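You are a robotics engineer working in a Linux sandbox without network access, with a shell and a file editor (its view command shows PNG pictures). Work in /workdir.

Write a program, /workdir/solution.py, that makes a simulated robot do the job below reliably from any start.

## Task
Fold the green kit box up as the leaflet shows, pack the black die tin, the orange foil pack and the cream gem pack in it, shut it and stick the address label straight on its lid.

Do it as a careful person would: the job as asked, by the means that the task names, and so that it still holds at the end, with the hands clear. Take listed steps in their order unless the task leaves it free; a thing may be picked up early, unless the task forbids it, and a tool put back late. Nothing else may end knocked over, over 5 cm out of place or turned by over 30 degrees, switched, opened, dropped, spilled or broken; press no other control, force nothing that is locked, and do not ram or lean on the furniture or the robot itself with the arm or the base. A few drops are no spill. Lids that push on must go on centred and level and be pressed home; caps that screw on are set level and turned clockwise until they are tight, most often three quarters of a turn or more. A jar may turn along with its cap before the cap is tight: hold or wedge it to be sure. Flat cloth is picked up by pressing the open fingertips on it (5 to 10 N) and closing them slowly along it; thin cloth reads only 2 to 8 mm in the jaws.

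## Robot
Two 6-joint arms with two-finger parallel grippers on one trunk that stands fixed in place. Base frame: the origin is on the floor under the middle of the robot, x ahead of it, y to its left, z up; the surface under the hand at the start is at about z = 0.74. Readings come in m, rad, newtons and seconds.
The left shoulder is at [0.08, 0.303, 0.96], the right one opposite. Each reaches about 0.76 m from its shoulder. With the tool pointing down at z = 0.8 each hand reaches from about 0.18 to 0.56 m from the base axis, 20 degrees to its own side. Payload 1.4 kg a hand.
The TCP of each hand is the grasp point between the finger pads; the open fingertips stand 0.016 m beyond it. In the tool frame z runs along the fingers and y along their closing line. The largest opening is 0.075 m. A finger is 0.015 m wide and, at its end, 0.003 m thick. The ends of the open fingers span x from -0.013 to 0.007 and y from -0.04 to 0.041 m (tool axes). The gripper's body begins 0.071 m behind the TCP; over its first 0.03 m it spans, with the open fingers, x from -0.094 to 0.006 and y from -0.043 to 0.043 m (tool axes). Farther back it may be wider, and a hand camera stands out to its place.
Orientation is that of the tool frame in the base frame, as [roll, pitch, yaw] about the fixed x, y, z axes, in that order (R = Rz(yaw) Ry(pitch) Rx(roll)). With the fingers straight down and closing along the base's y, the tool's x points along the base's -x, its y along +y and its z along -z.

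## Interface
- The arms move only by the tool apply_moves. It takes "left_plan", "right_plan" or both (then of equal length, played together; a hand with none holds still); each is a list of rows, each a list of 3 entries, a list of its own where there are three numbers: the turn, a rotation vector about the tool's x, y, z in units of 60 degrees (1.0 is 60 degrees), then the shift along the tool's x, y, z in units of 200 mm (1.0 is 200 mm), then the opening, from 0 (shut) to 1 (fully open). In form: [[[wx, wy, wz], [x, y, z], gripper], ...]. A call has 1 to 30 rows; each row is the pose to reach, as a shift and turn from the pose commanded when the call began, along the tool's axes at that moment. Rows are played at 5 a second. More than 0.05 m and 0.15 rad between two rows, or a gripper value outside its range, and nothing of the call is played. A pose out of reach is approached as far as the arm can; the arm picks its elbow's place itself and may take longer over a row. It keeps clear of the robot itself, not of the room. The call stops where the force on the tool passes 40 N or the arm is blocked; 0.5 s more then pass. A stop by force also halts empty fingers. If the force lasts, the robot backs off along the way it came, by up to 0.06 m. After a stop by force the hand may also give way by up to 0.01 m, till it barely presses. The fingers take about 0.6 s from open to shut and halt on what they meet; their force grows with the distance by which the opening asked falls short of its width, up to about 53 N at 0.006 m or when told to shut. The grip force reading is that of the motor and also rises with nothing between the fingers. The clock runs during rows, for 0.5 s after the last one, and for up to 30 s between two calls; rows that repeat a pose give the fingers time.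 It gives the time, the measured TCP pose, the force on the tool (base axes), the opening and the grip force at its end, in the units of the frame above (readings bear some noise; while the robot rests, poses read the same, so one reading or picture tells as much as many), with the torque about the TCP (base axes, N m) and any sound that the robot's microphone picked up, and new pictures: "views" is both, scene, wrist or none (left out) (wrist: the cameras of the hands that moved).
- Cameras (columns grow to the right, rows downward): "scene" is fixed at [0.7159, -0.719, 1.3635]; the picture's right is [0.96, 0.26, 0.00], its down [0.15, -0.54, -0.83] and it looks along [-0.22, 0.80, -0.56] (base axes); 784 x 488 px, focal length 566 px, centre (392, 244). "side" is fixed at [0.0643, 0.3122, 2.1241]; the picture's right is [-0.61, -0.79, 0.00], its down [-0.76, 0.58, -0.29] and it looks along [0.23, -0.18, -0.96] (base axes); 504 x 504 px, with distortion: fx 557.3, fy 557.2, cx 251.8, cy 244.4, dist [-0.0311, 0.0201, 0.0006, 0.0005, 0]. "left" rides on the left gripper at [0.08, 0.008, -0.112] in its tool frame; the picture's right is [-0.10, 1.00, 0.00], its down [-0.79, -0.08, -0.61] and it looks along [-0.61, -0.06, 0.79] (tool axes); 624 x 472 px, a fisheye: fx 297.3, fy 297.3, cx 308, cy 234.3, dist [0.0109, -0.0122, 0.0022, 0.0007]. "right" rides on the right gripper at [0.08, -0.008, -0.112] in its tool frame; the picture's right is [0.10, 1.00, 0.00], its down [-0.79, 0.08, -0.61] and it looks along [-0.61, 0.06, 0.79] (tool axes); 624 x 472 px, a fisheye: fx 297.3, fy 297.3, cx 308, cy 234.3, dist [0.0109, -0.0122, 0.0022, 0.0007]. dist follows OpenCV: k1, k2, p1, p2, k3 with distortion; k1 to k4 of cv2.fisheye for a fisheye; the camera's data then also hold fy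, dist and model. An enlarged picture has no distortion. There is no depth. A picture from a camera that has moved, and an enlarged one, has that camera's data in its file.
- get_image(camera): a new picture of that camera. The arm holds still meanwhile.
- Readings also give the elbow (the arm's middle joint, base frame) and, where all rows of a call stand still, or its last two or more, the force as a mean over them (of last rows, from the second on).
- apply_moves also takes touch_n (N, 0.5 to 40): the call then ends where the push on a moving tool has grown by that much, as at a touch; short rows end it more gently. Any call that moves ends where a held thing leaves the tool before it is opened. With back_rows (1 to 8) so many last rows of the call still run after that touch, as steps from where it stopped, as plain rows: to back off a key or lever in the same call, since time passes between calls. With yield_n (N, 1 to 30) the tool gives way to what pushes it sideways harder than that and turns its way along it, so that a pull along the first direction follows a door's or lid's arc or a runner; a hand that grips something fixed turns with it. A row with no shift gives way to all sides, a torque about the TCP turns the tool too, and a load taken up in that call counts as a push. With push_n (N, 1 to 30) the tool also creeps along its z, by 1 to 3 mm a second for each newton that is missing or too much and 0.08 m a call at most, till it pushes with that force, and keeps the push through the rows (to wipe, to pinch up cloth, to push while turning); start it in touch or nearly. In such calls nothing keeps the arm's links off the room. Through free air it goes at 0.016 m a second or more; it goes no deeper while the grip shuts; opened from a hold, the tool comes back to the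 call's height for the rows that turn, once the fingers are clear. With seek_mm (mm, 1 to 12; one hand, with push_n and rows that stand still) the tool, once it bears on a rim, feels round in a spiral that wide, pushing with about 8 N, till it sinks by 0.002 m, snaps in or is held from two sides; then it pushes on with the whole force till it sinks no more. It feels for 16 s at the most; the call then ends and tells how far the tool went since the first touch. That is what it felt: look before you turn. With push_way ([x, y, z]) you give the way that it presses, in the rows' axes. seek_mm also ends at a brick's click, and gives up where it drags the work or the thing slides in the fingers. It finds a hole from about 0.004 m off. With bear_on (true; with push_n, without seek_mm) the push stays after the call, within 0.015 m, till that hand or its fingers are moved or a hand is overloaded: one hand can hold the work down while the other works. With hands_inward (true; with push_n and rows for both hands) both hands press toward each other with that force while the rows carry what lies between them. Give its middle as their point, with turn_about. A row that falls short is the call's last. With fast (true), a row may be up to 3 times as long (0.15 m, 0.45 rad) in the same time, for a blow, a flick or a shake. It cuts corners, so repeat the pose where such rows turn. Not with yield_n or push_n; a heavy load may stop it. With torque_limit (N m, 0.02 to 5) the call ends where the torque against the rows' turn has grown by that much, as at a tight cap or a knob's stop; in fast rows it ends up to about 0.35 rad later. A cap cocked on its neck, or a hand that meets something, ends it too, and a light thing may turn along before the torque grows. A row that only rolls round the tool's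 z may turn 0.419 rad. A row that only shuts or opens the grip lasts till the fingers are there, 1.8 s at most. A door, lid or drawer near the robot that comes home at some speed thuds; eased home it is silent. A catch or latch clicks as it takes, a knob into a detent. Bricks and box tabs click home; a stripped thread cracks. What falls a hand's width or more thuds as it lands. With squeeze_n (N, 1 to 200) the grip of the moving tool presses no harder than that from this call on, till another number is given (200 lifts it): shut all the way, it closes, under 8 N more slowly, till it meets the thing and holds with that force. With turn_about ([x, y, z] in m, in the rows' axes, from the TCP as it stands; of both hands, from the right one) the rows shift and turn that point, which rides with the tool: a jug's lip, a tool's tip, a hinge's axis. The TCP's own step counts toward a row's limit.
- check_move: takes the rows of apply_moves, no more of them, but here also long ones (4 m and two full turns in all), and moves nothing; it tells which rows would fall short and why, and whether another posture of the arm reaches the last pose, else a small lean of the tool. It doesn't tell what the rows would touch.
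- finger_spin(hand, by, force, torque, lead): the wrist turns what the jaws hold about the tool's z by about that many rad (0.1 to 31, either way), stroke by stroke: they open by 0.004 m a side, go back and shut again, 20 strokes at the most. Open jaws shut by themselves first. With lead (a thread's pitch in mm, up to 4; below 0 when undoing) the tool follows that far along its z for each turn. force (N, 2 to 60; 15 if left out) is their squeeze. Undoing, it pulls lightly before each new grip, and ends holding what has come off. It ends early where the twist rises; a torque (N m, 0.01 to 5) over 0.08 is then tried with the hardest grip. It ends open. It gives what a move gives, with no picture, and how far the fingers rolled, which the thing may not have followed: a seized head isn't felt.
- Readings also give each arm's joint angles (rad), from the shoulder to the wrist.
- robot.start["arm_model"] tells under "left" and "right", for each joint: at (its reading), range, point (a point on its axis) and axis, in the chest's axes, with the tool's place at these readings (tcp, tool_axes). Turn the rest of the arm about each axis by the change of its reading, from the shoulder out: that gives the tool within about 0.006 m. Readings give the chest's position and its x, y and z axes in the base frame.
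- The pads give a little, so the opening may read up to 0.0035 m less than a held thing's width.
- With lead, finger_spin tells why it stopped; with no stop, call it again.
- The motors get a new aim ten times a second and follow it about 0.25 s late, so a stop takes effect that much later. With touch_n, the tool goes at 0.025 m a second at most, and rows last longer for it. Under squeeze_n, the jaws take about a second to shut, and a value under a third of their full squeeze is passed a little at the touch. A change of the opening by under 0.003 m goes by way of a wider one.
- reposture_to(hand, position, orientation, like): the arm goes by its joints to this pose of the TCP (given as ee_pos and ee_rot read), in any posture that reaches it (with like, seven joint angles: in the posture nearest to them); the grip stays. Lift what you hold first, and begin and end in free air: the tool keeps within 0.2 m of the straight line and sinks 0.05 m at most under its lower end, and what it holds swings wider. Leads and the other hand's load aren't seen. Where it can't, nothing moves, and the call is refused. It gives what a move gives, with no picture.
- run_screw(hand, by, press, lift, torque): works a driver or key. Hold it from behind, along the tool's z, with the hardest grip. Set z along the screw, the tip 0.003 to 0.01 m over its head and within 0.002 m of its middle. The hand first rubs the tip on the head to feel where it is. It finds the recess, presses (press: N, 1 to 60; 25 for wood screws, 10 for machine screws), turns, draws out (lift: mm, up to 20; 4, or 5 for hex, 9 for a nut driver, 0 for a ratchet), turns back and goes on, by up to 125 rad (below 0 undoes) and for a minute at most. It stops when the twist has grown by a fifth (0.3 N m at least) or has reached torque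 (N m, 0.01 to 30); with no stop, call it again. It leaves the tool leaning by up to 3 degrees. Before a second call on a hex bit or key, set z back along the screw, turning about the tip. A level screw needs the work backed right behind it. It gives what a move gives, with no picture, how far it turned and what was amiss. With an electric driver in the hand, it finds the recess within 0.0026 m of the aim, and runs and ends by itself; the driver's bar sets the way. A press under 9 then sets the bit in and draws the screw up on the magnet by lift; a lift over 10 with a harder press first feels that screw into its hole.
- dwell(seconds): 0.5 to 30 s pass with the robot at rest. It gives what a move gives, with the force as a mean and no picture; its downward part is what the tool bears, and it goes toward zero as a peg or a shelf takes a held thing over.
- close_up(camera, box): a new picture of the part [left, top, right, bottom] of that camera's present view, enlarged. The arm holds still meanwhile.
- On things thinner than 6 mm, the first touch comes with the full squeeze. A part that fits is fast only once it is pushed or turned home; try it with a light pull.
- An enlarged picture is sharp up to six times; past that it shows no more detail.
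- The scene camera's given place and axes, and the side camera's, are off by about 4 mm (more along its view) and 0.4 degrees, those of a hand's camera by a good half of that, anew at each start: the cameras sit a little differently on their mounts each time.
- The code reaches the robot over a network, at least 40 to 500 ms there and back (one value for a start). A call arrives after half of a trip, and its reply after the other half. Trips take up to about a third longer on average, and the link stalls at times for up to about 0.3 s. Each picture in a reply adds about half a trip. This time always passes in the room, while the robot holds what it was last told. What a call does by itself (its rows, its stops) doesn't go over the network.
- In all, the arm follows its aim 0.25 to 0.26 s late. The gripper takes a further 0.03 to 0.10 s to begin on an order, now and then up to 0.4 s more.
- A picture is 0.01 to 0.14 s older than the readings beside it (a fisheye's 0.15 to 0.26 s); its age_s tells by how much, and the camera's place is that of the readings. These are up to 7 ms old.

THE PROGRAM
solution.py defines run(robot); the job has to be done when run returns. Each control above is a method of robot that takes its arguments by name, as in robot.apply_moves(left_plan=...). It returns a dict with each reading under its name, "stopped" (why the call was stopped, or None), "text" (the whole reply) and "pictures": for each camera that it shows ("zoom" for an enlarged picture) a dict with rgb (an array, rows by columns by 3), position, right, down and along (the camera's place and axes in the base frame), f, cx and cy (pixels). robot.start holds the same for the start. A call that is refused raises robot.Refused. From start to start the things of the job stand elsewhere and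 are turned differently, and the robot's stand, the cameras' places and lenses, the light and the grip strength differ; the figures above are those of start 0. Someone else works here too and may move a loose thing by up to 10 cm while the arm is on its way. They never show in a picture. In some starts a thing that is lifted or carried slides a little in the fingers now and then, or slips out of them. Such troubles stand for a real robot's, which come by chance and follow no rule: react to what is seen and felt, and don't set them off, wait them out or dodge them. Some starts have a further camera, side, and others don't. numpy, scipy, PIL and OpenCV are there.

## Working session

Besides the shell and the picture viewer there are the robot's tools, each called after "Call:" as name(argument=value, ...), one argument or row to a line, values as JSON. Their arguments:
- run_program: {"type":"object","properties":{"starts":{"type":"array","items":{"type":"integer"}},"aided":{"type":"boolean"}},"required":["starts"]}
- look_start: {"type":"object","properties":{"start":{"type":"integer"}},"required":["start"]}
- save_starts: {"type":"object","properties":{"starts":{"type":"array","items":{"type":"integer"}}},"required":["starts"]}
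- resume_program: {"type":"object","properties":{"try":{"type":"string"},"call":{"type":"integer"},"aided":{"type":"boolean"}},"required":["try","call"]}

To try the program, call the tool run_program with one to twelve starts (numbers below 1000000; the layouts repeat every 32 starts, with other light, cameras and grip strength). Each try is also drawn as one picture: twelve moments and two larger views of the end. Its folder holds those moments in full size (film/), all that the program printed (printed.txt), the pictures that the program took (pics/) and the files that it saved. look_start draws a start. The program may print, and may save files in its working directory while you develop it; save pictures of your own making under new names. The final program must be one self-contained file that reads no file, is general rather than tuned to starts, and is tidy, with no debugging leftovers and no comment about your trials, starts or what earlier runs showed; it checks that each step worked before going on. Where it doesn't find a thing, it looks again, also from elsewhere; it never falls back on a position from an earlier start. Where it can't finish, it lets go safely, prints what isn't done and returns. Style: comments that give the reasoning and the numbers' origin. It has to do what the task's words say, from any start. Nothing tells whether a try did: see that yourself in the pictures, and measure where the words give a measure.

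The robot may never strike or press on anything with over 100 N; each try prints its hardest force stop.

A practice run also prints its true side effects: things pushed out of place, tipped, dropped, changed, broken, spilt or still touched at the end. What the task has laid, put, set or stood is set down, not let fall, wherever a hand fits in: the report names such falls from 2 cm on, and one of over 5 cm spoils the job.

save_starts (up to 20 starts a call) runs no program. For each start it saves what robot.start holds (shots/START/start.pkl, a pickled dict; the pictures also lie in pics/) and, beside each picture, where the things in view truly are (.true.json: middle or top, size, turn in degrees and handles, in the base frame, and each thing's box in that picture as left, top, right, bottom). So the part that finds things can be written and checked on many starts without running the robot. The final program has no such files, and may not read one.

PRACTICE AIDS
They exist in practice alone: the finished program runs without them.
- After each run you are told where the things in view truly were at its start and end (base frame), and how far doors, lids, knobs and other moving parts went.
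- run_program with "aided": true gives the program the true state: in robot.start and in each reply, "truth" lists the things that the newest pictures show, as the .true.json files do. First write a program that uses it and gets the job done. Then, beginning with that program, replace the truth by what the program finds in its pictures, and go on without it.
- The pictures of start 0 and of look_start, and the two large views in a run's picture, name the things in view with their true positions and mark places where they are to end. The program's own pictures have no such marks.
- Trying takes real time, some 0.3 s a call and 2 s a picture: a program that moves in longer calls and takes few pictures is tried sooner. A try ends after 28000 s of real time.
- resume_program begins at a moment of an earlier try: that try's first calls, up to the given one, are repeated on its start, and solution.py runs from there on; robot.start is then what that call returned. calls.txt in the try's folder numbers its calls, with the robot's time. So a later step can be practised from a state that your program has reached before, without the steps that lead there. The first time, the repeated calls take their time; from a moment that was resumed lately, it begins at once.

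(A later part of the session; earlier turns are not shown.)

View /tmp/all.png

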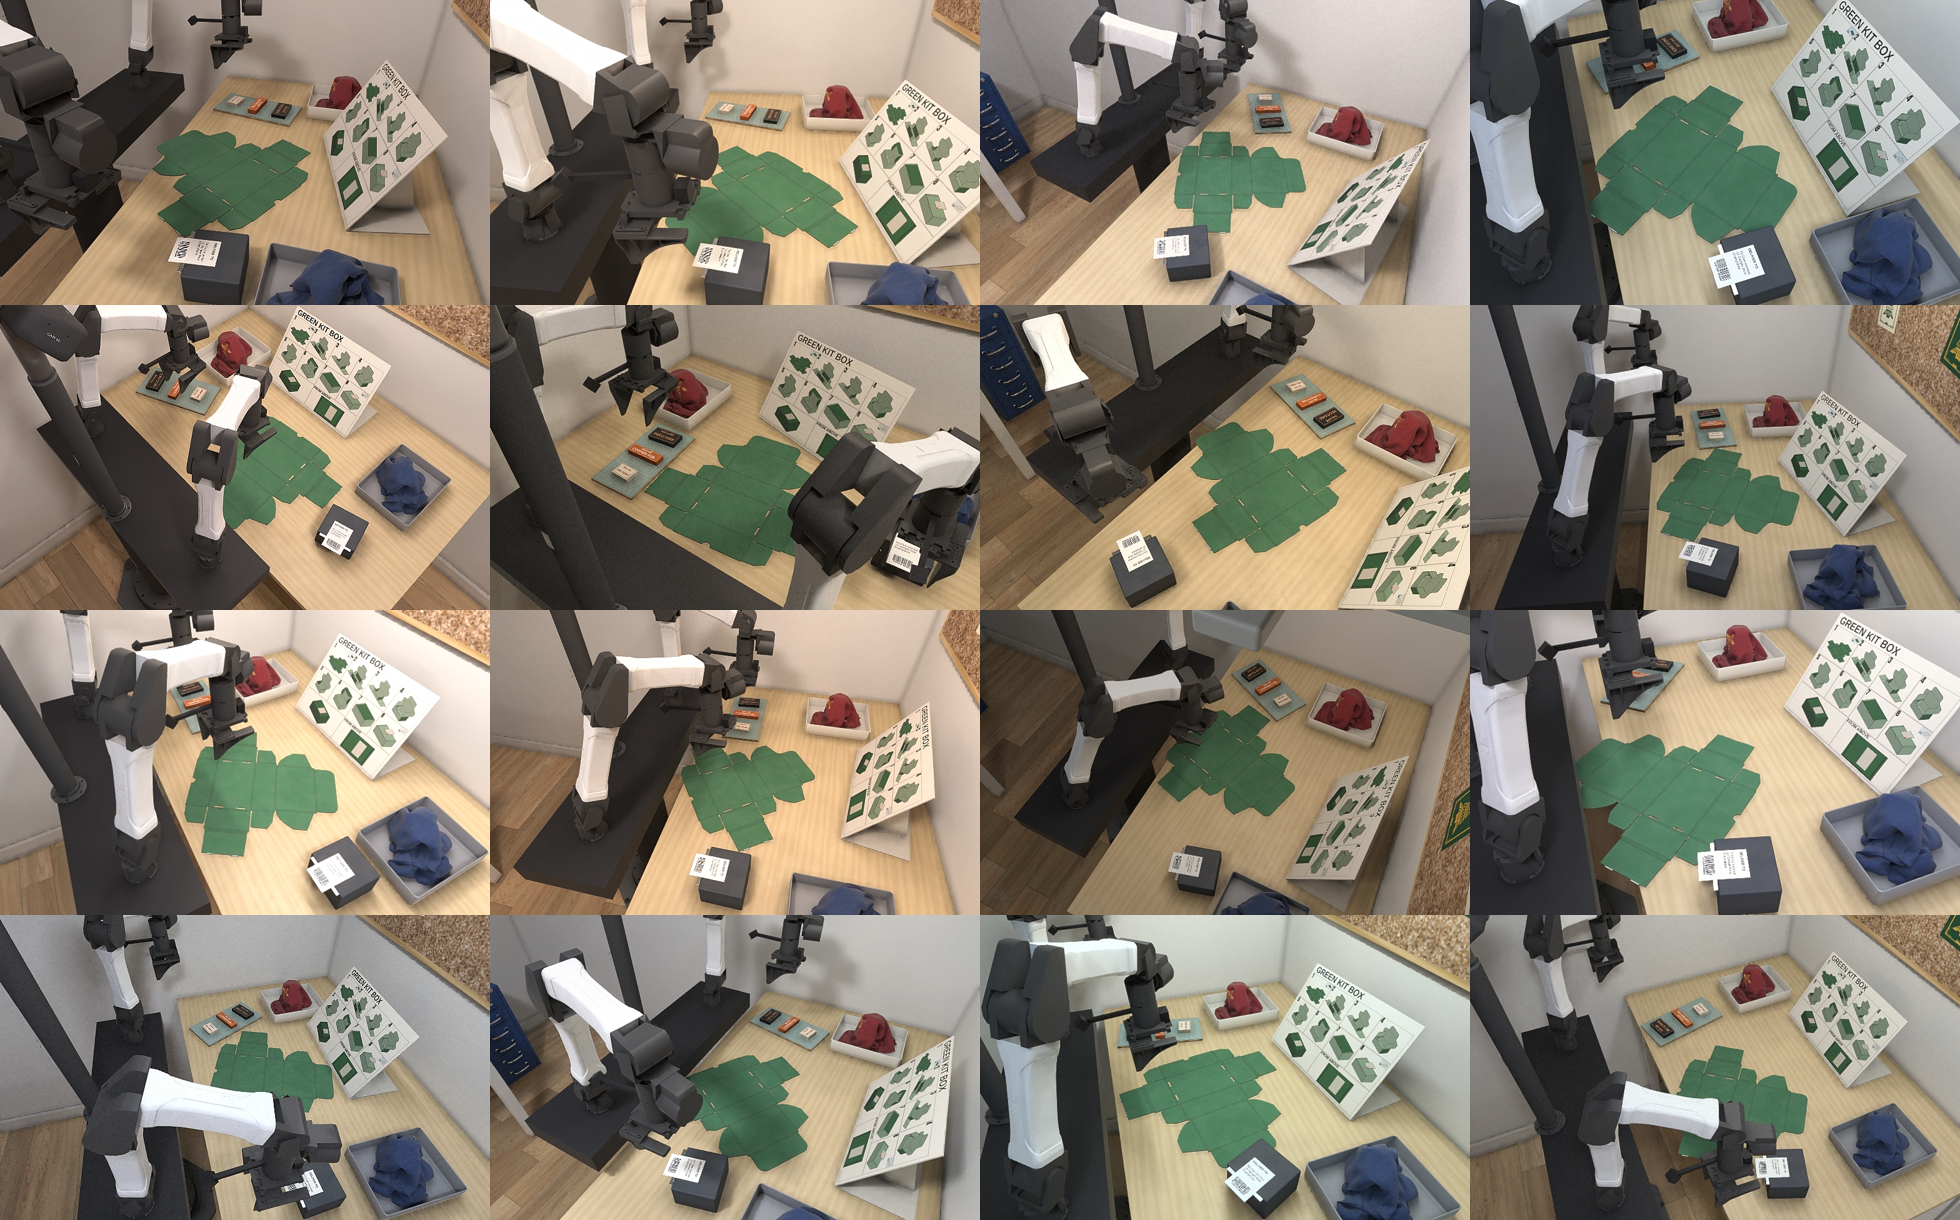

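```bash
cd /workdir; cat > solution.py <<'EOF'
import numpy as np, pickle
from PIL import Image
def run(robot):
    r = robot.close_up(camera='scene', box=[420,30,700,260])
    r = robot.close_up(camera='scene', box=[450,50,600,160])
    r = robot.close_up(camera='scene', box=[530,80,680,190])
    r = robot.close_up(camera='scene', box=[430,100,580,210])
    r = robot.close_up(camera='scene', box=[510,130,660,240])
EOF
cat > /tmp/t.py <<'EOF'
import pickle, numpy as np, json, glob
for s in range(16):
    T={}
    for f in glob.glob(f'shots/{s}/pics/*.true.json'):
        for t in json.load(open(f))['things']: T[t['name']]=t
    out=f'{s}: '
    for n in ['green kit box','black die tin','orange foil pack','cream gem pack','address label','label feeder','kit goods board']:
        if n in T: out+=f"\n   {n} {T[n]['centre']} {T[n]['size']} {T[n]['yaw']}"
    print(out)
EOF
python3 /tmp/t.py
```

```text
0: 
   green kit box [0.503, 0.025, 0.741] [0.196, 0.123, 0.003] 60.0
   black die tin [0.539, 0.431, 0.757] [0.095, 0.052, 0.016] -96.0
   orange foil pack [0.446, 0.447, 0.758] [0.11, 0.034, 0.018] -100.0
   cream gem pack [0.357, 0.462, 0.757] [0.06, 0.044, 0.016] -103.0
   address label [0.499, -0.299, 0.815] [0.06, 0.09, 0.0] -83.0
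   label feeder [0.537, -0.294, 0.777] [0.12, 0.118, 0.075] -83.0
   kit goods board [0.446, 0.447, 0.744] [0.15, 0.3, 0.009] -100.0
1: 
   green kit box [0.524, 0.028, 0.741] [0.196, 0.123, 0.003] 134.0
   black die tin [0.514, 0.44, 0.757] [0.095, 0.052, 0.016] -100.0
   orange foil pack [0.422, 0.463, 0.758] [0.11, 0.034, 0.018] -104.0
   cream gem pack [0.335, 0.485, 0.757] [0.06, 0.044, 0.016] -108.0
   address label [0.41, -0.299, 0.815] [0.06, 0.09, 0.0] -96.0
   label feeder [0.448, -0.304, 0.777] [0.12, 0.118, 0.075] -96.0
   kit goods board [0.422, 0.463, 0.744] [0.15, 0.3, 0.009] -104.0
2: 
   green kit box [0.405, -0.104, 0.741] [0.196, 0.123, 0.003] -62.0
   black die tin [0.471, 0.256, 0.757] [0.095, 0.052, 0.016] -145.0
   orange foil pack [0.421, 0.337, 0.758] [0.11, 0.034, 0.018] -148.0
   cream gem pack [0.374, 0.414, 0.757] [0.06, 0.044, 0.016] -152.0
   address label [0.477, -0.446, 0.815] [0.06, 0.09, 0.0] -55.0
3: 
   green kit box [0.371, -0.043, 0.741] [0.196, 0.123, 0.003] -143.0
   black die tin [0.471, 0.326, 0.757] [0.095, 0.052, 0.016] -73.0
   orange foil pack [0.378, 0.305, 0.758] [0.11, 0.034, 0.018] -77.0
   cream gem pack [0.29, 0.285, 0.757] [0.06, 0.044, 0.016] -81.0
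   address label [0.404, -0.398, 0.815] [0.06, 0.09, 0.0] -91.0
   kit goods board [0.378, 0.305, 0.744] [0.15, 0.3, 0.009] -77.0
4: 
   green kit box [0.495, -0.141, 0.741] [0.196, 0.123, 0.003] 95.0
   black die tin [0.392, 0.43, 0.757] [0.095, 0.052, 0.016] 28.0
   orange foil pack [0.432, 0.344, 0.758] [0.11, 0.034, 0.018] 25.0
   cream gem pack [0.469, 0.262, 0.757] [0.06, 0.044, 0.016] 21.0
   address label [0.384, -0.495, 0.815] [0.06, 0.09, 0.0] -75.0
   kit goods board [0.432, 0.344, 0.744] [0.15, 0.3, 0.009] 25.0
5: 
   green kit box [0.387, 0.028, 0.741] [0.196, 0.123, 0.003] -84.0
   black die tin [0.506, 0.355, 0.757] [0.095, 0.052, 0.016] -84.0
   orange foil pack [0.411, 0.351, 0.758] [0.11, 0.034, 0.018] -87.0
   cream gem pack [0.321, 0.347, 0.757] [0.06, 0.044, 0.016] -91.0
   address label [0.447, -0.397, 0.815] [0.06, 0.09, 0.0] -86.0
   label feeder [0.485, -0.394, 0.777] [0.12, 0.118, 0.075] -86.0
   kit goods board [0.411, 0.351, 0.744] [0.15, 0.3, 0.009] -87.0
6: 
   green kit box [0.487, -0.039, 0.741] [0.196, 0.123, 0.003] 73.0
   black die tin [0.462, 0.328, 0.757] [0.095, 0.052, 0.016] -108.0
   orange foil pack [0.374, 0.364, 0.758] [0.11, 0.034, 0.018] -112.0
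   cream gem pack [0.291, 0.398, 0.757] [0.06, 0.044, 0.016] -116.0
   address label [0.337, -0.424, 0.815] [0.06, 0.09, 0.0] -112.0
   label feeder [0.372, -0.438, 0.777] [0.12, 0.118, 0.075] -112.0
   kit goods board [0.374, 0.364, 0.744] [0.15, 0.3, 0.009] -112.0
7: 
   green kit box [0.427, 0.077, 0.741] [0.196, 0.123, 0.003] -115.0
   black die tin [0.474, 0.564, 0.757] [0.095, 0.052, 0.016] 8.0
   orange foil pack [0.482, 0.47, 0.758] [0.11, 0.034, 0.018] 5.0
   cream gem pack [0.489, 0.38, 0.757] [0.06, 0.044, 0.016] 1.0
   address label [0.383, -0.275, 0.815] [0.06, 0.09, 0.0] -114.0
   kit goods board [0.482, 0.47, 0.744] [0.15, 0.3, 0.009] 5.0
8: 
   green kit box [0.382, -0.088, 0.741] [0.196, 0.123, 0.003] -123.0
   black die tin [0.44, 0.419, 0.757] [0.095, 0.052, 0.016] 1.0
   orange foil pack [0.435, 0.324, 0.758] [0.11, 0.034, 0.018] -3.0
   cream gem pack [0.43, 0.234, 0.757] [0.06, 0.044, 0.016] -7.0
   address label [0.437, -0.481, 0.815] [0.06, 0.09, 0.0] -91.0
   kit goods board [0.435, 0.324, 0.744] [0.15, 0.3, 0.009] -3.0
9: 
   green kit box [0.337, 0.019, 0.741] [0.196, 0.123, 0.003] -55.0
   black die tin [0.322, 0.524, 0.757] [0.095, 0.052, 0.016] 5.0
   orange foil pack [0.325, 0.429, 0.758] [0.11, 0.034, 0.018] 2.0
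   cream gem pack [0.328, 0.339, 0.757] [0.06, 0.044, 0.016] -2.0
   address label [0.374, -0.312, 0.815] [0.06, 0.09, 0.0] -90.0
   kit goods board [0.325, 0.429, 0.744] [0.15, 0.3, 0.009] 2.0
10: 
   green kit box [0.326, 0.125, 0.741] [0.196, 0.123, 0.003] -107.0
   black die tin [0.295, 0.526, 0.757] [0.095, 0.052, 0.016] 65.0
   orange foil pack [0.379, 0.48, 0.758] [0.11, 0.034, 0.018] 61.0
   cream gem pack [0.458, 0.437, 0.757] [0.06, 0.044, 0.016] 58.0
   address label [0.45, -0.319, 0.815] [0.06, 0.09, 0.0] -74.0
   kit goods board [0.379, 0.48, 0.744] [0.15, 0.3, 0.009] 61.0
11: 
   green kit box [0.393, -0.132, 0.741] [0.196, 0.123, 0.003] 40.0
   black die tin [0.473, 0.474, 0.757] [0.095, 0.052, 0.016] -36.0
   orange foil pack [0.412, 0.401, 0.758] [0.11, 0.034, 0.018] -40.0
   cream gem pack [0.354, 0.332, 0.757] [0.06, 0.044, 0.016] -44.0
   address label [0.385, -0.381, 0.815] [0.06, 0.09, 0.0] -106.0
12: 
   green kit box [0.442, 0.122, 0.741] [0.196, 0.123, 0.003] -112.0
   black die tin [0.517, 0.478, 0.757] [0.095, 0.052, 0.016] -61.0
   orange foil pack [0.431, 0.437, 0.758] [0.11, 0.034, 0.018] -65.0
   cream gem pack [0.349, 0.399, 0.757] [0.06, 0.044, 0.016] -68.0
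   address label [0.452, -0.346, 0.815] [0.06, 0.09, 0.0] -87.0
   label feeder [0.49, -0.345, 0.777] [0.12, 0.118, 0.075] -87.0
   kit goods board [0.431, 0.437, 0.744] [0.15, 0.3, 0.009] -65.0
13: 
   green kit box [0.301, 0.021, 0.741] [0.196, 0.123, 0.003] -123.0
   black die tin [0.251, 0.459, 0.757] [0.095, 0.052, 0.016] 81.0
   orange foil pack [0.343, 0.438, 0.758] [0.11, 0.034, 0.018] 77.0
   cream gem pack [0.431, 0.418, 0.757] [0.06, 0.044, 0.016] 74.0
   address label [0.356, -0.331, 0.815] [0.06, 0.09, 0.0] -76.0
   label feeder [0.393, -0.322, 0.777] [0.12, 0.118, 0.075] -76.0
   kit goods board [0.343, 0.438, 0.744] [0.15, 0.3, 0.009] 77.0
14: 
   green kit box [0.446, 0.078, 0.741] [0.196, 0.123, 0.003] -173.0
   black die tin [0.284, 0.405, 0.757] [0.095, 0.052, 0.016] 84.0
   orange foil pack [0.378, 0.389, 0.758] [0.11, 0.034, 0.018] 80.0
   cream gem pack [0.467, 0.374, 0.757] [0.06, 0.044, 0.016] 77.0
   address label [0.439, -0.326, 0.815] [0.06, 0.09, 0.0] -68.0
   kit goods board [0.378, 0.389, 0.744] [0.15, 0.3, 0.009] 80.0
15: 
   green kit box [0.469, -0.025, 0.741] [0.196, 0.123, 0.003] -128.0
   black die tin [0.413, 0.359, 0.757] [0.095, 0.052, 0.016] 106.0
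   orange foil pack [0.505, 0.379, 0.758] [0.11, 0.034, 0.018] 103.0
   cream gem pack [0.593, 0.399, 0.757] [0.06, 0.044, 0.016] 99.0
   address label [0.494, -0.371, 0.815] [0.06, 0.09, 0.0] -112.0
   label feeder [0.529, -0.386, 0.777] [0.12, 0.118, 0.075] -112.0
   kit goods board [0.505, 0.379, 0.744] [0.15, 0.3, 0.009] 103.0
```

Call:
run_program(
  starts=[5],
  aided=true,
)

```text
start 5: the program ran to its end; ended at 3 s after 5 calls; force stops 0; side effects: none; picture: runs/003_start5/film.png
truly, at the start (base frame, m): green kit box middle [0.387, 0.028, 0.741], turned -84.0 degrees; black die tin middle [0.506, 0.355, 0.757], turned -84.0 degrees; green kit box inside top [0.391, 0.028, 0.743], turned -84.0 degrees; orange foil pack middle [0.411, 0.351, 0.758], turned -87.0 degrees; cream gem pack middle [0.321, 0.347, 0.757], turned -91.0 degrees; address label middle [0.447, -0.397, 0.815], turned -86.0 degrees; label feeder middle [0.485, -0.394, 0.777], turned -86.0 degrees; green kit box left inner wall middle [0.365, 0.235, 0.741], turned to 0.0 degrees (shut 90.0, open 0.0); green kit box left wall top middle [0.369, 0.198, 0.741], turned to 0.0 degrees (shut 90.0, open 0.0); green kit box left outer wall middle [0.373, 0.16, 0.741], turned to 0.0 degrees (shut 90.0, open 0.0); green kit box left front ear middle [0.28, 0.14, 0.741], turned to -0.0 degrees (shut 90.0, open 0.0); kit goods board middle [0.411, 0.351, 0.744], turned -87.0 degrees; green kit box left back ear middle [0.469, 0.16, 0.741], turned to 0.0 degrees (shut 90.0, open 0.0); green kit box right inner wall middle [0.409, -0.179, 0.741], turned to 0.0 degrees (shut 90.0, open 0.0); green kit box front wall middle [0.292, 0.018, 0.741], turned to 0.0 degrees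 (shut 90.0, open 0.0); green kit box right wall top middle [0.405, -0.142, 0.741], turned to 0.0 degrees (shut 90.0, open 0.0)
truly, at the end (base frame, m): green kit box middle [0.387, 0.028, 0.741], turned -84.0 degrees; black die tin middle [0.506, 0.355, 0.757], turned -84.0 degrees; green kit box inside top [0.391, 0.028, 0.743], turned -84.0 degrees; orange foil pack middle [0.411, 0.351, 0.758], turned -87.0 degrees; cream gem pack middle [0.321, 0.347, 0.757], turned -91.0 degrees; address label middle [0.447, -0.397, 0.815], turned -86.0 degrees; label feeder middle [0.485, -0.394, 0.777], turned -86.0 degrees; green kit box left inner wall middle [0.365, 0.235, 0.741], turned to 0.0 degrees (shut 90.0, open 0.0); green kit box left wall top middle [0.369, 0.198, 0.741], turned to 0.0 degrees (shut 90.0, open 0.0); green kit box left outer wall middle [0.373, 0.16, 0.741], turned to 0.0 degrees (shut 90.0, open 0.0); green kit box left front ear middle [0.28, 0.14, 0.741], turned to -0.0 degrees (shut 90.0, open 0.0); kit goods board middle [0.411, 0.351, 0.744], turned -87.0 degrees; green kit box left back ear middle [0.469, 0.16, 0.741], turned to 0.0 degrees (shut 90.0, open 0.0); green kit box right inner wall middle [0.409, -0.179, 0.741], turned to 0.0 degrees (shut 90.0, open 0.0); green kit box front wall middle [0.292, 0.018, 0.741], turned to 0.0 degrees (shut 90.0, open 0.0); green kit box right wall top middle [0.405, -0.142, 0.741], turned to 0.0 degrees (shut 90.0, open 0.0)
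truly, parts that move: green kit box left inner wall turns from 90 (shut) to 0 (open) degrees: 0 at the start, 0 to 0 on the way, 0 at the end; green kit box left wall top turns from 90 (shut) to 0 (open) degrees: 0 at the start, 0 to 0 on the way, 0 at the end; green kit box left outer wall turns from 90 (shut) to 0 (open) degrees: 0 at the start, 0 to 0 on the way, 0 at the end; green kit box left front ear turns from 90 (shut) to 0 (open) degrees: -0 at the start, -0 to -0 on the way, -0 at the end; green kit box left back ear turns from 90 (shut) to 0 (open) degrees: 0 at the start, 0 to 0 on the way, 0 at the end; green kit box right inner wall turns from 90 (shut) to 0 (open) degrees: 0 at the start, 0 to 0 on the way, 0 at the end; green kit box front wall turns from 90 (shut) to 0 (open) degrees: 0 at the start, 0 to 0 on the way, 0 at the end; green kit box right wall top turns from 90 (shut) to 0 (open) degrees: 0 at the start, 0 to 0 on the way, 0 at the end
```

```bash
cd /workdir; cat > /tmp/leaf.py <<'EOF'
import cv2, numpy as np
a=[cv2.imread(f'runs/003_start5/pics/00{i}_zoom.png') for i in range(1,6)]
W=np.vstack([np.hstack([a[1],a[2]]),np.hstack([a[3],a[4]])])
cv2.imwrite('/tmp/leaf.png',W)
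EOF
python3 /tmp/leaf.py
```

```text
(no output)
```

View /tmp/leaf.png

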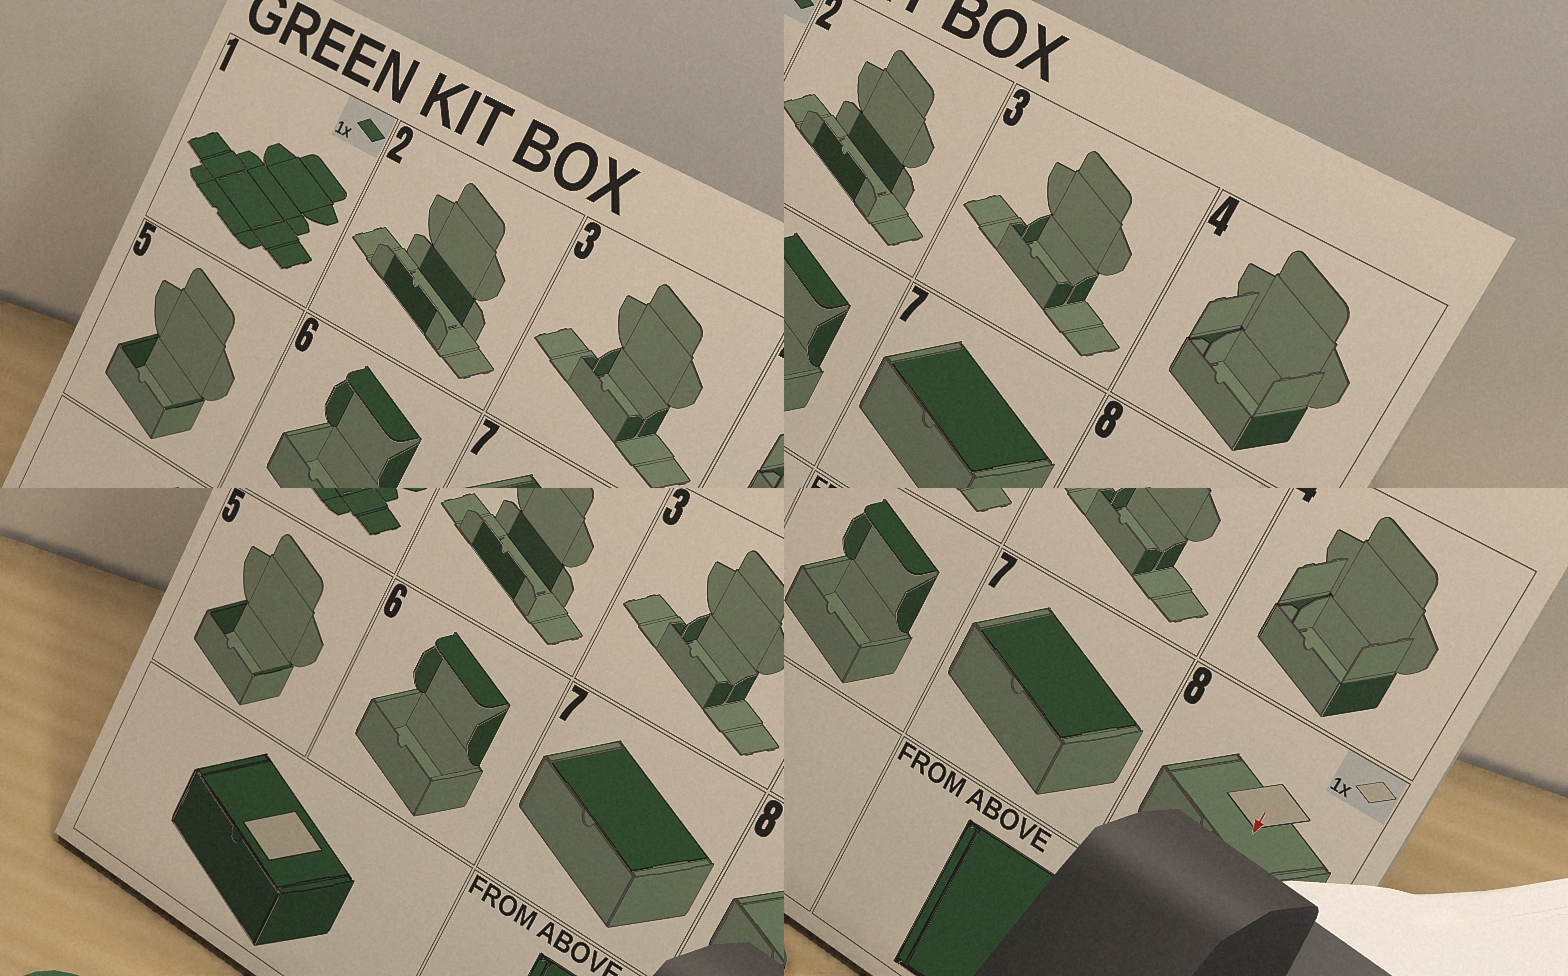

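View /workdir/runs/003_start5/pics/001_zoom.png

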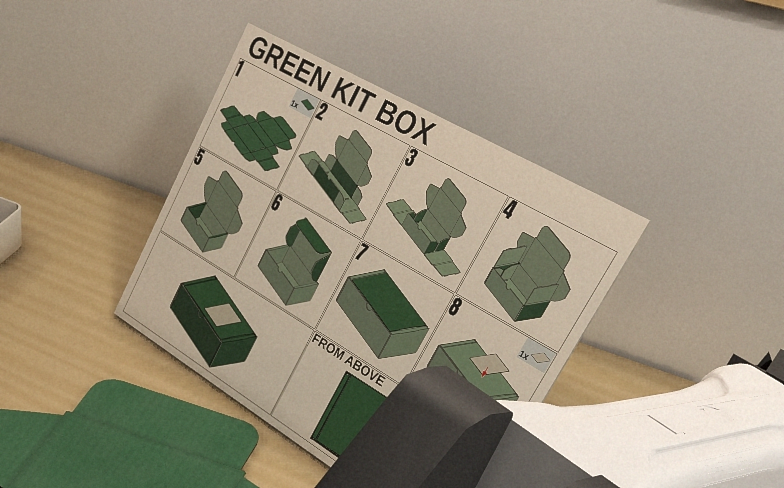

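Call:
save_starts(
  starts=[16,17,18,19],
)

```text
shots/16: start.pkl, pics/000_scene.true.json, pics/000_right.true.json, pics/000_left.true.json, pics/000_side.true.json
shots/17: start.pkl, pics/000_scene.true.json, pics/000_right.true.json, pics/000_left.true.json, pics/000_side.true.json
shots/18: start.pkl, pics/000_scene.true.json, pics/000_right.true.json, pics/000_left.true.json, pics/000_side.true.json
shots/19: start.pkl, pics/000_scene.true.json, pics/000_right.true.json, pics/000_left.true.json, pics/000_side.true.json
```

```bash
cd /workdir; pip list 2>/dev/null | head -30; which gcc g++ cc clang; cat > /tmp/t.py <<'EOF'
import pickle, numpy as np, json, glob, collections
np.set_printoptions(precision=4, suppress=True)
acc=collections.defaultdict(lambda: collections.defaultdict(list))
names=collections.Counter()
for s in range(20):
    T={}
    for f in glob.glob(f'shots/{s}/pics/*.true.json'):
        for t in json.load(open(f))['things']: T[t['name']]=t
    for n in T: names[n]+=1
    b=T['green kit box']; c=np.array(b['centre']); a=np.radians(b['yaw'])
    # refine yaw from far parts
    R=np.array([[np.cos(a),-np.sin(a),0],[np.sin(a),np.cos(a),0],[0,0,1]])
    for n,t in T.items():
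        if n.startswith('green kit box '):
            for k in ['centre','pivot','top']:
                if k in t: acc[n][k].append(R.T@(np.array(t[k])-c))
            if 'axis' in t: acc[n]['axis'].append(R.T@np.array(t['axis']))
            if 'handles' in t: acc[n]['h'].append(R.T@(np.array(t['handles'][0])-c))
    if s>=16: print(s,b)
print(names)
for n in sorted(acc):
    print(n[14:], len(list(acc[n].values())[0]), {k:(np.mean(v,0)[:2]*(1000 if k!='axis' else 1)).round(1).tolist() for k,v in acc[n].items()})
EOF
python3 /tmp/t.py
```

```text
16 {'name': 'green kit box', 'centre': [0.45, 0.116, 0.741], 'size': [0.196, 0.123, 0.003], 'yaw': 163.0, 'tilt': 0, 'foot_top_z': [0.74, 0.743], 'box': [119, 179, 202, 281]}
17 {'name': 'green kit box', 'centre': [0.374, 0.056, 0.741], 'size': [0.196, 0.123, 0.003], 'yaw': -97.0, 'tilt': 0, 'foot_top_z': [0.74, 0.743], 'box': [30, 238, 119, 300]}
18 {'name': 'green kit box', 'centre': [0.41, 0.061, 0.741], 'size': [0.196, 0.123, 0.003], 'yaw': -141.0, 'tilt': 0, 'foot_top_z': [0.74, 0.743], 'box': [75, 123, 215, 271]}
19 {'name': 'green kit box', 'centre': [0.403, -0.083, 0.741], 'size': [0.196, 0.123, 0.003], 'yaw': -126.0, 'tilt': 0, 'foot_top_z': [0.74, 0.743], 'box': [14, 196, 85, 277]}
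Counter({'green kit box': 20, 'black die tin': 20, 'green kit box inside': 20, 'orange foil pack': 20, 'cream gem pack': 20, 'address label': 20, 'kit goods board': 16, 'green kit box right back ear': 16, 'green kit box back wall': 15, 'green kit box right inner wall': 15, 'green kit box right wall top': 15, 'green kit box right outer wall': 13, 'green kit box right front ear': 12, 'green kit box right lid wing': 11, 'green kit box front wall': 11, 'green kit box left front ear': 11, 'green kit box left outer wall': 11, 'green kit box left wall top': 9, 'green kit box lid': 8, 'label feeder': 8, 'green kit box left inner wall': 8, 'green kit box tuck flap': 6, 'green kit box left back ear': 6, 'green kit box left lid wing': 3})
back wall 15 {'centre': [0.1, 96.4], 'pivot': [-0.1, 61.6], 'axis': [1.0, -0.0]}
front wall 11 {'centre': [-0.3, -95.7], 'pivot': [-0.2, -61.5], 'axis': [-1.0, 0.0]}
inside 20 {'top': [0.2, 4.0]}
left back ear 6 {'centre': [-122.7, 94.9], 'pivot': [-94.7, 96.5], 'axis': [0.0, 1.0], 'h': [-144.3, 90.7]}
left front ear 11 {'centre': [-122.9, -94.2], 'pivot': [-95.2, -96.4], 'axis': [0.0, 1.0], 'h': [-144.6, -90.2]}
left inner wall 8 {'centre': [-208.4, -0.1], 'pivot': [-174.1, 0.0], 'axis': [0.0, 1.0], 'h': [-234.5, 0.1]}
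left lid wing 3 {'centre': [-112.6, 190.9], 'pivot': [-86.9, 188.7], 'axis': [0.0, 1.0], 'h': [-139.0, 203.3]}
left outer wall 11 {'centre': [-133.2, 0.2], 'pivot': [-98.4, 0.4], 'axis': [0.0, 1.0]}
left wall top 9 {'centre': [-170.7, 0.0], 'pivot': [-167.4, -0.0], 'axis': [0.0, 1.0]}
lid 8 {'centre': [-0.1, 190.6], 'pivot': [-0.2, 130.5], 'axis': [1.0, 0.0]}
right back ear 16 {'centre': [122.7, 94.6], 'pivot': [95.1, 96.8], 'axis': [-0.0, -1.0], 'h': [144.5, 90.6]}
right front ear 12 {'centre': [122.6, -94.8], 'pivot': [94.9, -96.9], 'axis': [-0.0, -1.0], 'h': [144.4, -90.9]}
right inner wall 15 {'centre': [208.2, -0.1], 'pivot': [174.1, -0.2], 'axis': [-0.0, -1.0], 'h': [234.5, -0.2]}
right lid wing 11 {'centre': [112.8, 190.9], 'pivot': [86.8, 189.0], 'axis': [0.0, -1.0], 'h': [138.9, 203.1]}
right outer wall 13 {'centre': [133.1, -0.0], 'pivot': [98.5, -0.0], 'axis': [-0.0, -1.0]}
right wall top 15 {'centre': [170.9, -0.0], 'pivot': [167.4, -0.0], 'axis': [-0.0, -1.0]}
tuck flap 6 {'centre': [-0.1, 281.1], 'pivot': [-0.2, 250.2], 'axis': [1.0, -0.0], 'h': [-0.2, 304.3]}which: no gcc in (/usr/local/sbin:/usr/local/bin:/usr/sbin:/usr/bin:/sbin:/bin)
which: no g++ in (/usr/local/sbin:/usr/local/bin:/usr/sbin:/usr/bin:/sbin:/bin)
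which: no cc in (/usr/local/sbin:/usr/local/bin:/usr/sbin:/usr/bin:/sbin:/bin)
which: no clang in (/usr/local/sbin:/usr/local/bin:/usr/sbin:/usr/bin:/sbin:/bin)
```

View /tmp/rect002.png

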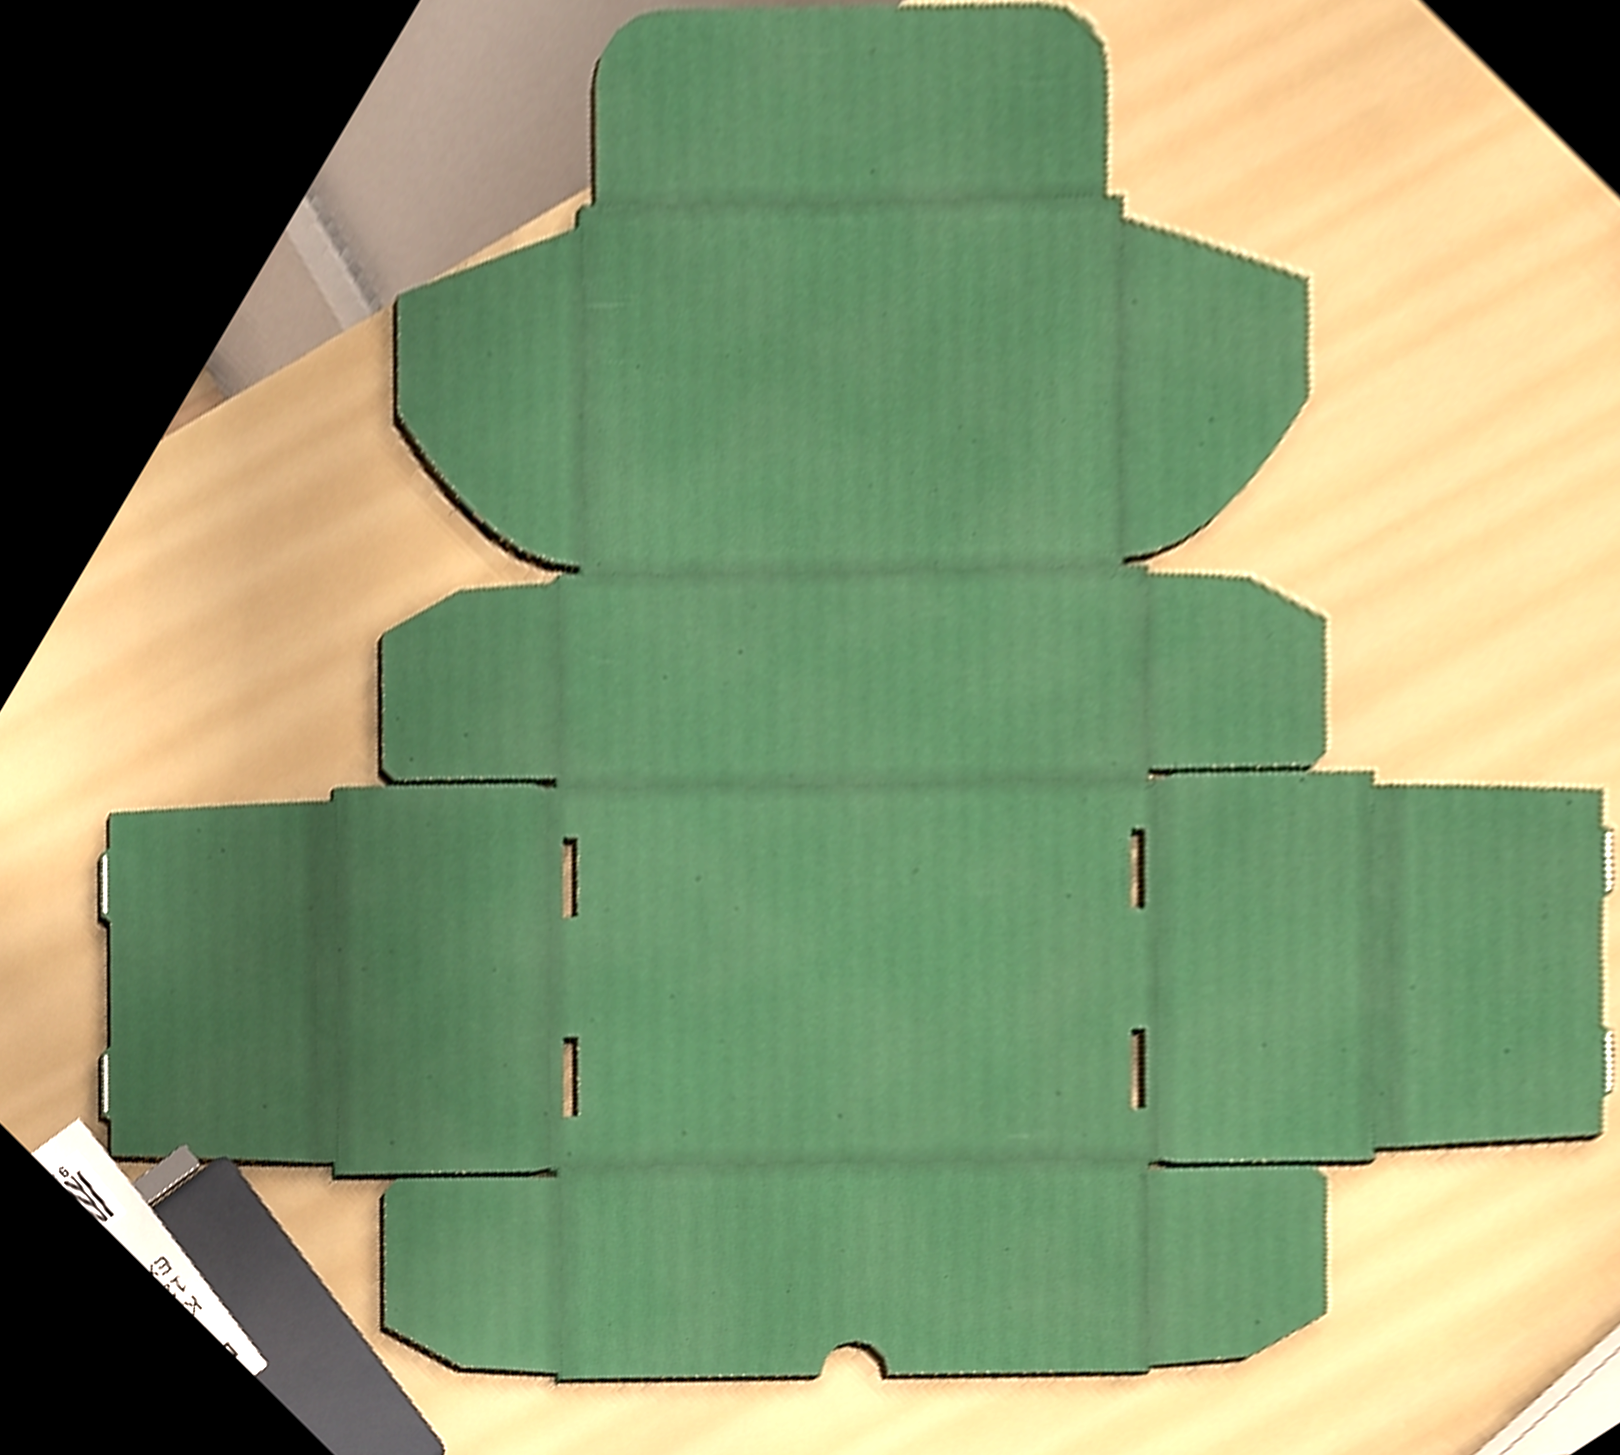

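```bash
cd /workdir
cat > dev/base.py <<'EOF'
import numpy as np, cv2, pickle, json, time
from scipy.spatial.transform import Rotation as Rot
np.set_printoptions(precision=4, suppress=True, linewidth=200)

def rv(v): return Rot.from_rotvec(v).as_matrix()
def logr(R): return Rot.from_matrix(R).as_rotvec()
def rz(a): return rv([0,0,a])
def pose(R=None,p=None):
    T=np.eye(4)
    if R is not None: T[:3,:3]=R
    if p is not None: T[:3,3]=p
    return T
def inv(T): return pose(T[:3,:3].T,-T[:3,:3].T@T[:3,3])
def app(T,P): return np.asarray(P)@T[:3,:3].T+T[:3,3]
def unit(v): v=np.asarray(v,float); return v/np.linalg.norm(v)
def read_pose(r,h): return pose(Rot.from_euler('xyz',r[h+'_ee_rot']).as_matrix(),r[h+'_ee_pos'])
def cam_pose(c):
    U,_,V=np.linalg.svd(np.array([c['right'],c['down'],c['along']]).T)
    return pose(U@V,c['position'])
def project(c,q):
    """points in camera axes -> pixels"""
    q=np.asarray(q,float); m=c.get('model')
    if m=='fisheye':
        r=np.hypot(q[...,0],q[...,1]); t=np.arctan2(r,q[...,2]); k=c['dist']; t2=t*t
        d=t*(1+t2*(k[0]+t2*(k[1]+t2*(k[2]+t2*k[3]))))
        xy=q[...,:2]*(d/np.maximum(r,1e-9))[...,None]
    else:
        xy=q[...,:2]/np.maximum(q[...,2:],1e-6)
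        if m=='radial':
            k=c['dist']; x,y=xy[...,0],xy[...,1]; r2=np.minimum(x*x+y*y,4)
            g=1+r2*(k[0]+r2*(k[1]+r2*k[4]))
            xy=np.stack([x*g+2*k[2]*x*y+k[3]*(r2+2*x*x),y*g+k[2]*(r2+2*y*y)+2*k[3]*x*y],-1)
    return xy*[c['f'],c.get('fy',c['f'])]+[c['cx'],c['cy']]
def load(p):
    d=json.load(open(p+'.json')); d={k:(np.array(v) if isinstance(v,list) else v) for k,v in d.items()}
    d['rgb']=cv2.imread(p+'.png')[...,::-1].copy(); return d

J6=[0,1,3,4,5,6]
class Kin:
    def __init__(s,m,chest):
        s.q0=np.array(m['at'])[J6]; s.lim=np.array(m['range'])[J6]
        s.pt=np.array(m['point'])[J6]+chest; ax=np.array(m['axis'])[J6]; s.ax=ax/np.linalg.norm(ax,axis=1)[:,None]
        U,_,V=np.linalg.svd(np.array(m['tool_axes']).T); s.T0=pose(U@V,np.array(m['tcp'])+chest)
        s.K=[np.array([[0,-a[2],a[1]],[a[2],0,-a[0]],[-a[1],a[0],0]]) for a in s.ax]; s.K2=[k@k for k in s.K]
    def fk(s,q,jac=False):
        R=np.eye(3); p=np.zeros(3); A=np.empty((6,3)); P=np.empty((6,3))
        for i in range(6):
            A[i]=R@s.ax[i]; P[i]=R@s.pt[i]+p
            d=q[i]-s.q0[i]; Ri=np.eye(3)+np.sin(d)*s.K[i]+(1-np.cos(d))*s.K2[i]
            R=R@Ri; p=P[i]-R@s.pt[i]
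        T=pose(R,p)@s.T0
        if jac: return T,np.vstack([np.cross(A,T[:3,3]-P).T,A.T]),P
        return T
    def ik(s,T,q,n=40):
        q=np.array(q,float)
        for _ in range(n):
            F,J,_p=s.fk(q,True); e=np.r_[T[:3,3]-F[:3,3],0.2*logr(T[:3,:3]@F[:3,:3].T)]
            if np.linalg.norm(e)<1e-5: break
            J[3:]*=0.2
            dq=J.T@np.linalg.solve(J@J.T+1e-5*np.eye(6),e); dq*=min(1,0.4/np.abs(dq).max())
            q=np.clip(q+dq,s.lim[:,0],s.lim[:,1])
        return q,np.linalg.norm(e)
def joints(r,h): return np.array(r[h+'_joint angles'])[J6]
DOWN=np.diag([-1.,1,-1])
def down(yaw=0,tilt=0,roll=0):
    """fingers down; yaw (deg) about the vertical, tilt>0 points the fingers away from the camera side, roll about the tool's x"""
    return rz(np.radians(yaw))@rv([0,-np.radians(tilt),0])@rv([np.radians(roll),0,0])@DOWN
EOF
cat > solution.py <<'EOF'
import sys,os
sys.path.insert(0,'/workdir/dev')
from base import *
def rows(C,Ts,g):
    out=[];P=C
    for T in Ts:
        D=inv(P)@T; w=logr(D[:3,:3]); n=int(max(1,np.ceil(max(np.linalg.norm(D[:3,3])/0.04,np.linalg.norm(w)/0.14))))
        for i in range(1,n+1):
            X=inv(C)@P@pose(rv(w*i/n),D[:3,3]*i/n)
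            out.append([(logr(X[:3,:3])/np.radians(60)).tolist(),(X[:3,3]/0.2).tolist(),g])
        P=T
    return out
def run(robot):
    print(os.getcwd())
    s=robot.start; log=[]
    rng=np.random.default_rng(0)
    for h,sg in (('left',1),('right',-1)):
        T=pose(down(0),[0.33,0.33*sg,0.96])
        r=robot.reposture_to(hand=h,position=T[:3,3].tolist(),orientation=Rot.from_matrix(T[:3,:3]).as_euler('xyz').tolist())
        print(r['text'][:1500])
    for h,sg in (('left',1),('right',-1)):
        K=Kin(s['arm_model'][h],np.array(s['chest position']))
        C=pose(down(0),[0.33,0.33*sg,0.96]); q=joints(r,h)
        for (x,y,z,yaw,tilt,roll) in [(0.45,0.1,0.95,0,0,0),(0.5,0.03,0.95,-20,0,0),(0.5,0.03,0.87,-20,0,0),(0.42,0.0,0.9,-60,0,0),(0.42,-0.03,0.9,-90,-15,0),(0.42,0.0,0.85,-90,20,0),(0.35,0.05,0.9,-130,0,0),(0.42,0.1,0.9,-45,0,25),(0.42,0.1,0.9,-45,0,-25),(0.42,0.15,0.9,45,0,0),(0.5,0.1,0.83,0,25,0),(0.45,0.1,0.95,0,0,0),(0.33,0.33,0.96,0,0,0)]:
            T=pose(down(yaw*sg,tilt,roll*sg),[x,y*sg,z]); q,e=K.ik(T,q)
            t0=time.time()
            r=robot.apply_moves(**{h+'_plan':rows(C,[T],1.0)}); C=T; t1=time.time()
            M=read_pose(r,h)
            p=robot.get_image(camera=h); t2=time.time()
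            print(h,r['clock'],r['stopped'],'ik',round(e,4),'err mm',(M[:3,3]-T[:3,3])*1000,'deg',np.degrees(logr(M[:3,:3]@T[:3,:3].T)),'dq',joints(r,h)-q,'fk',(K.fk(joints(r,h))[:3,3]-M[:3,3])*1000,'F',r[h+'_wrist_force'],round(t1-t0,1),round(t2-t1,1))
            log.append((h,T,r,p))
    print(r['text']); print(p.keys())
    pickle.dump((s,log),open('log.pkl','wb'))
EOF
```

```text
(no output)
```

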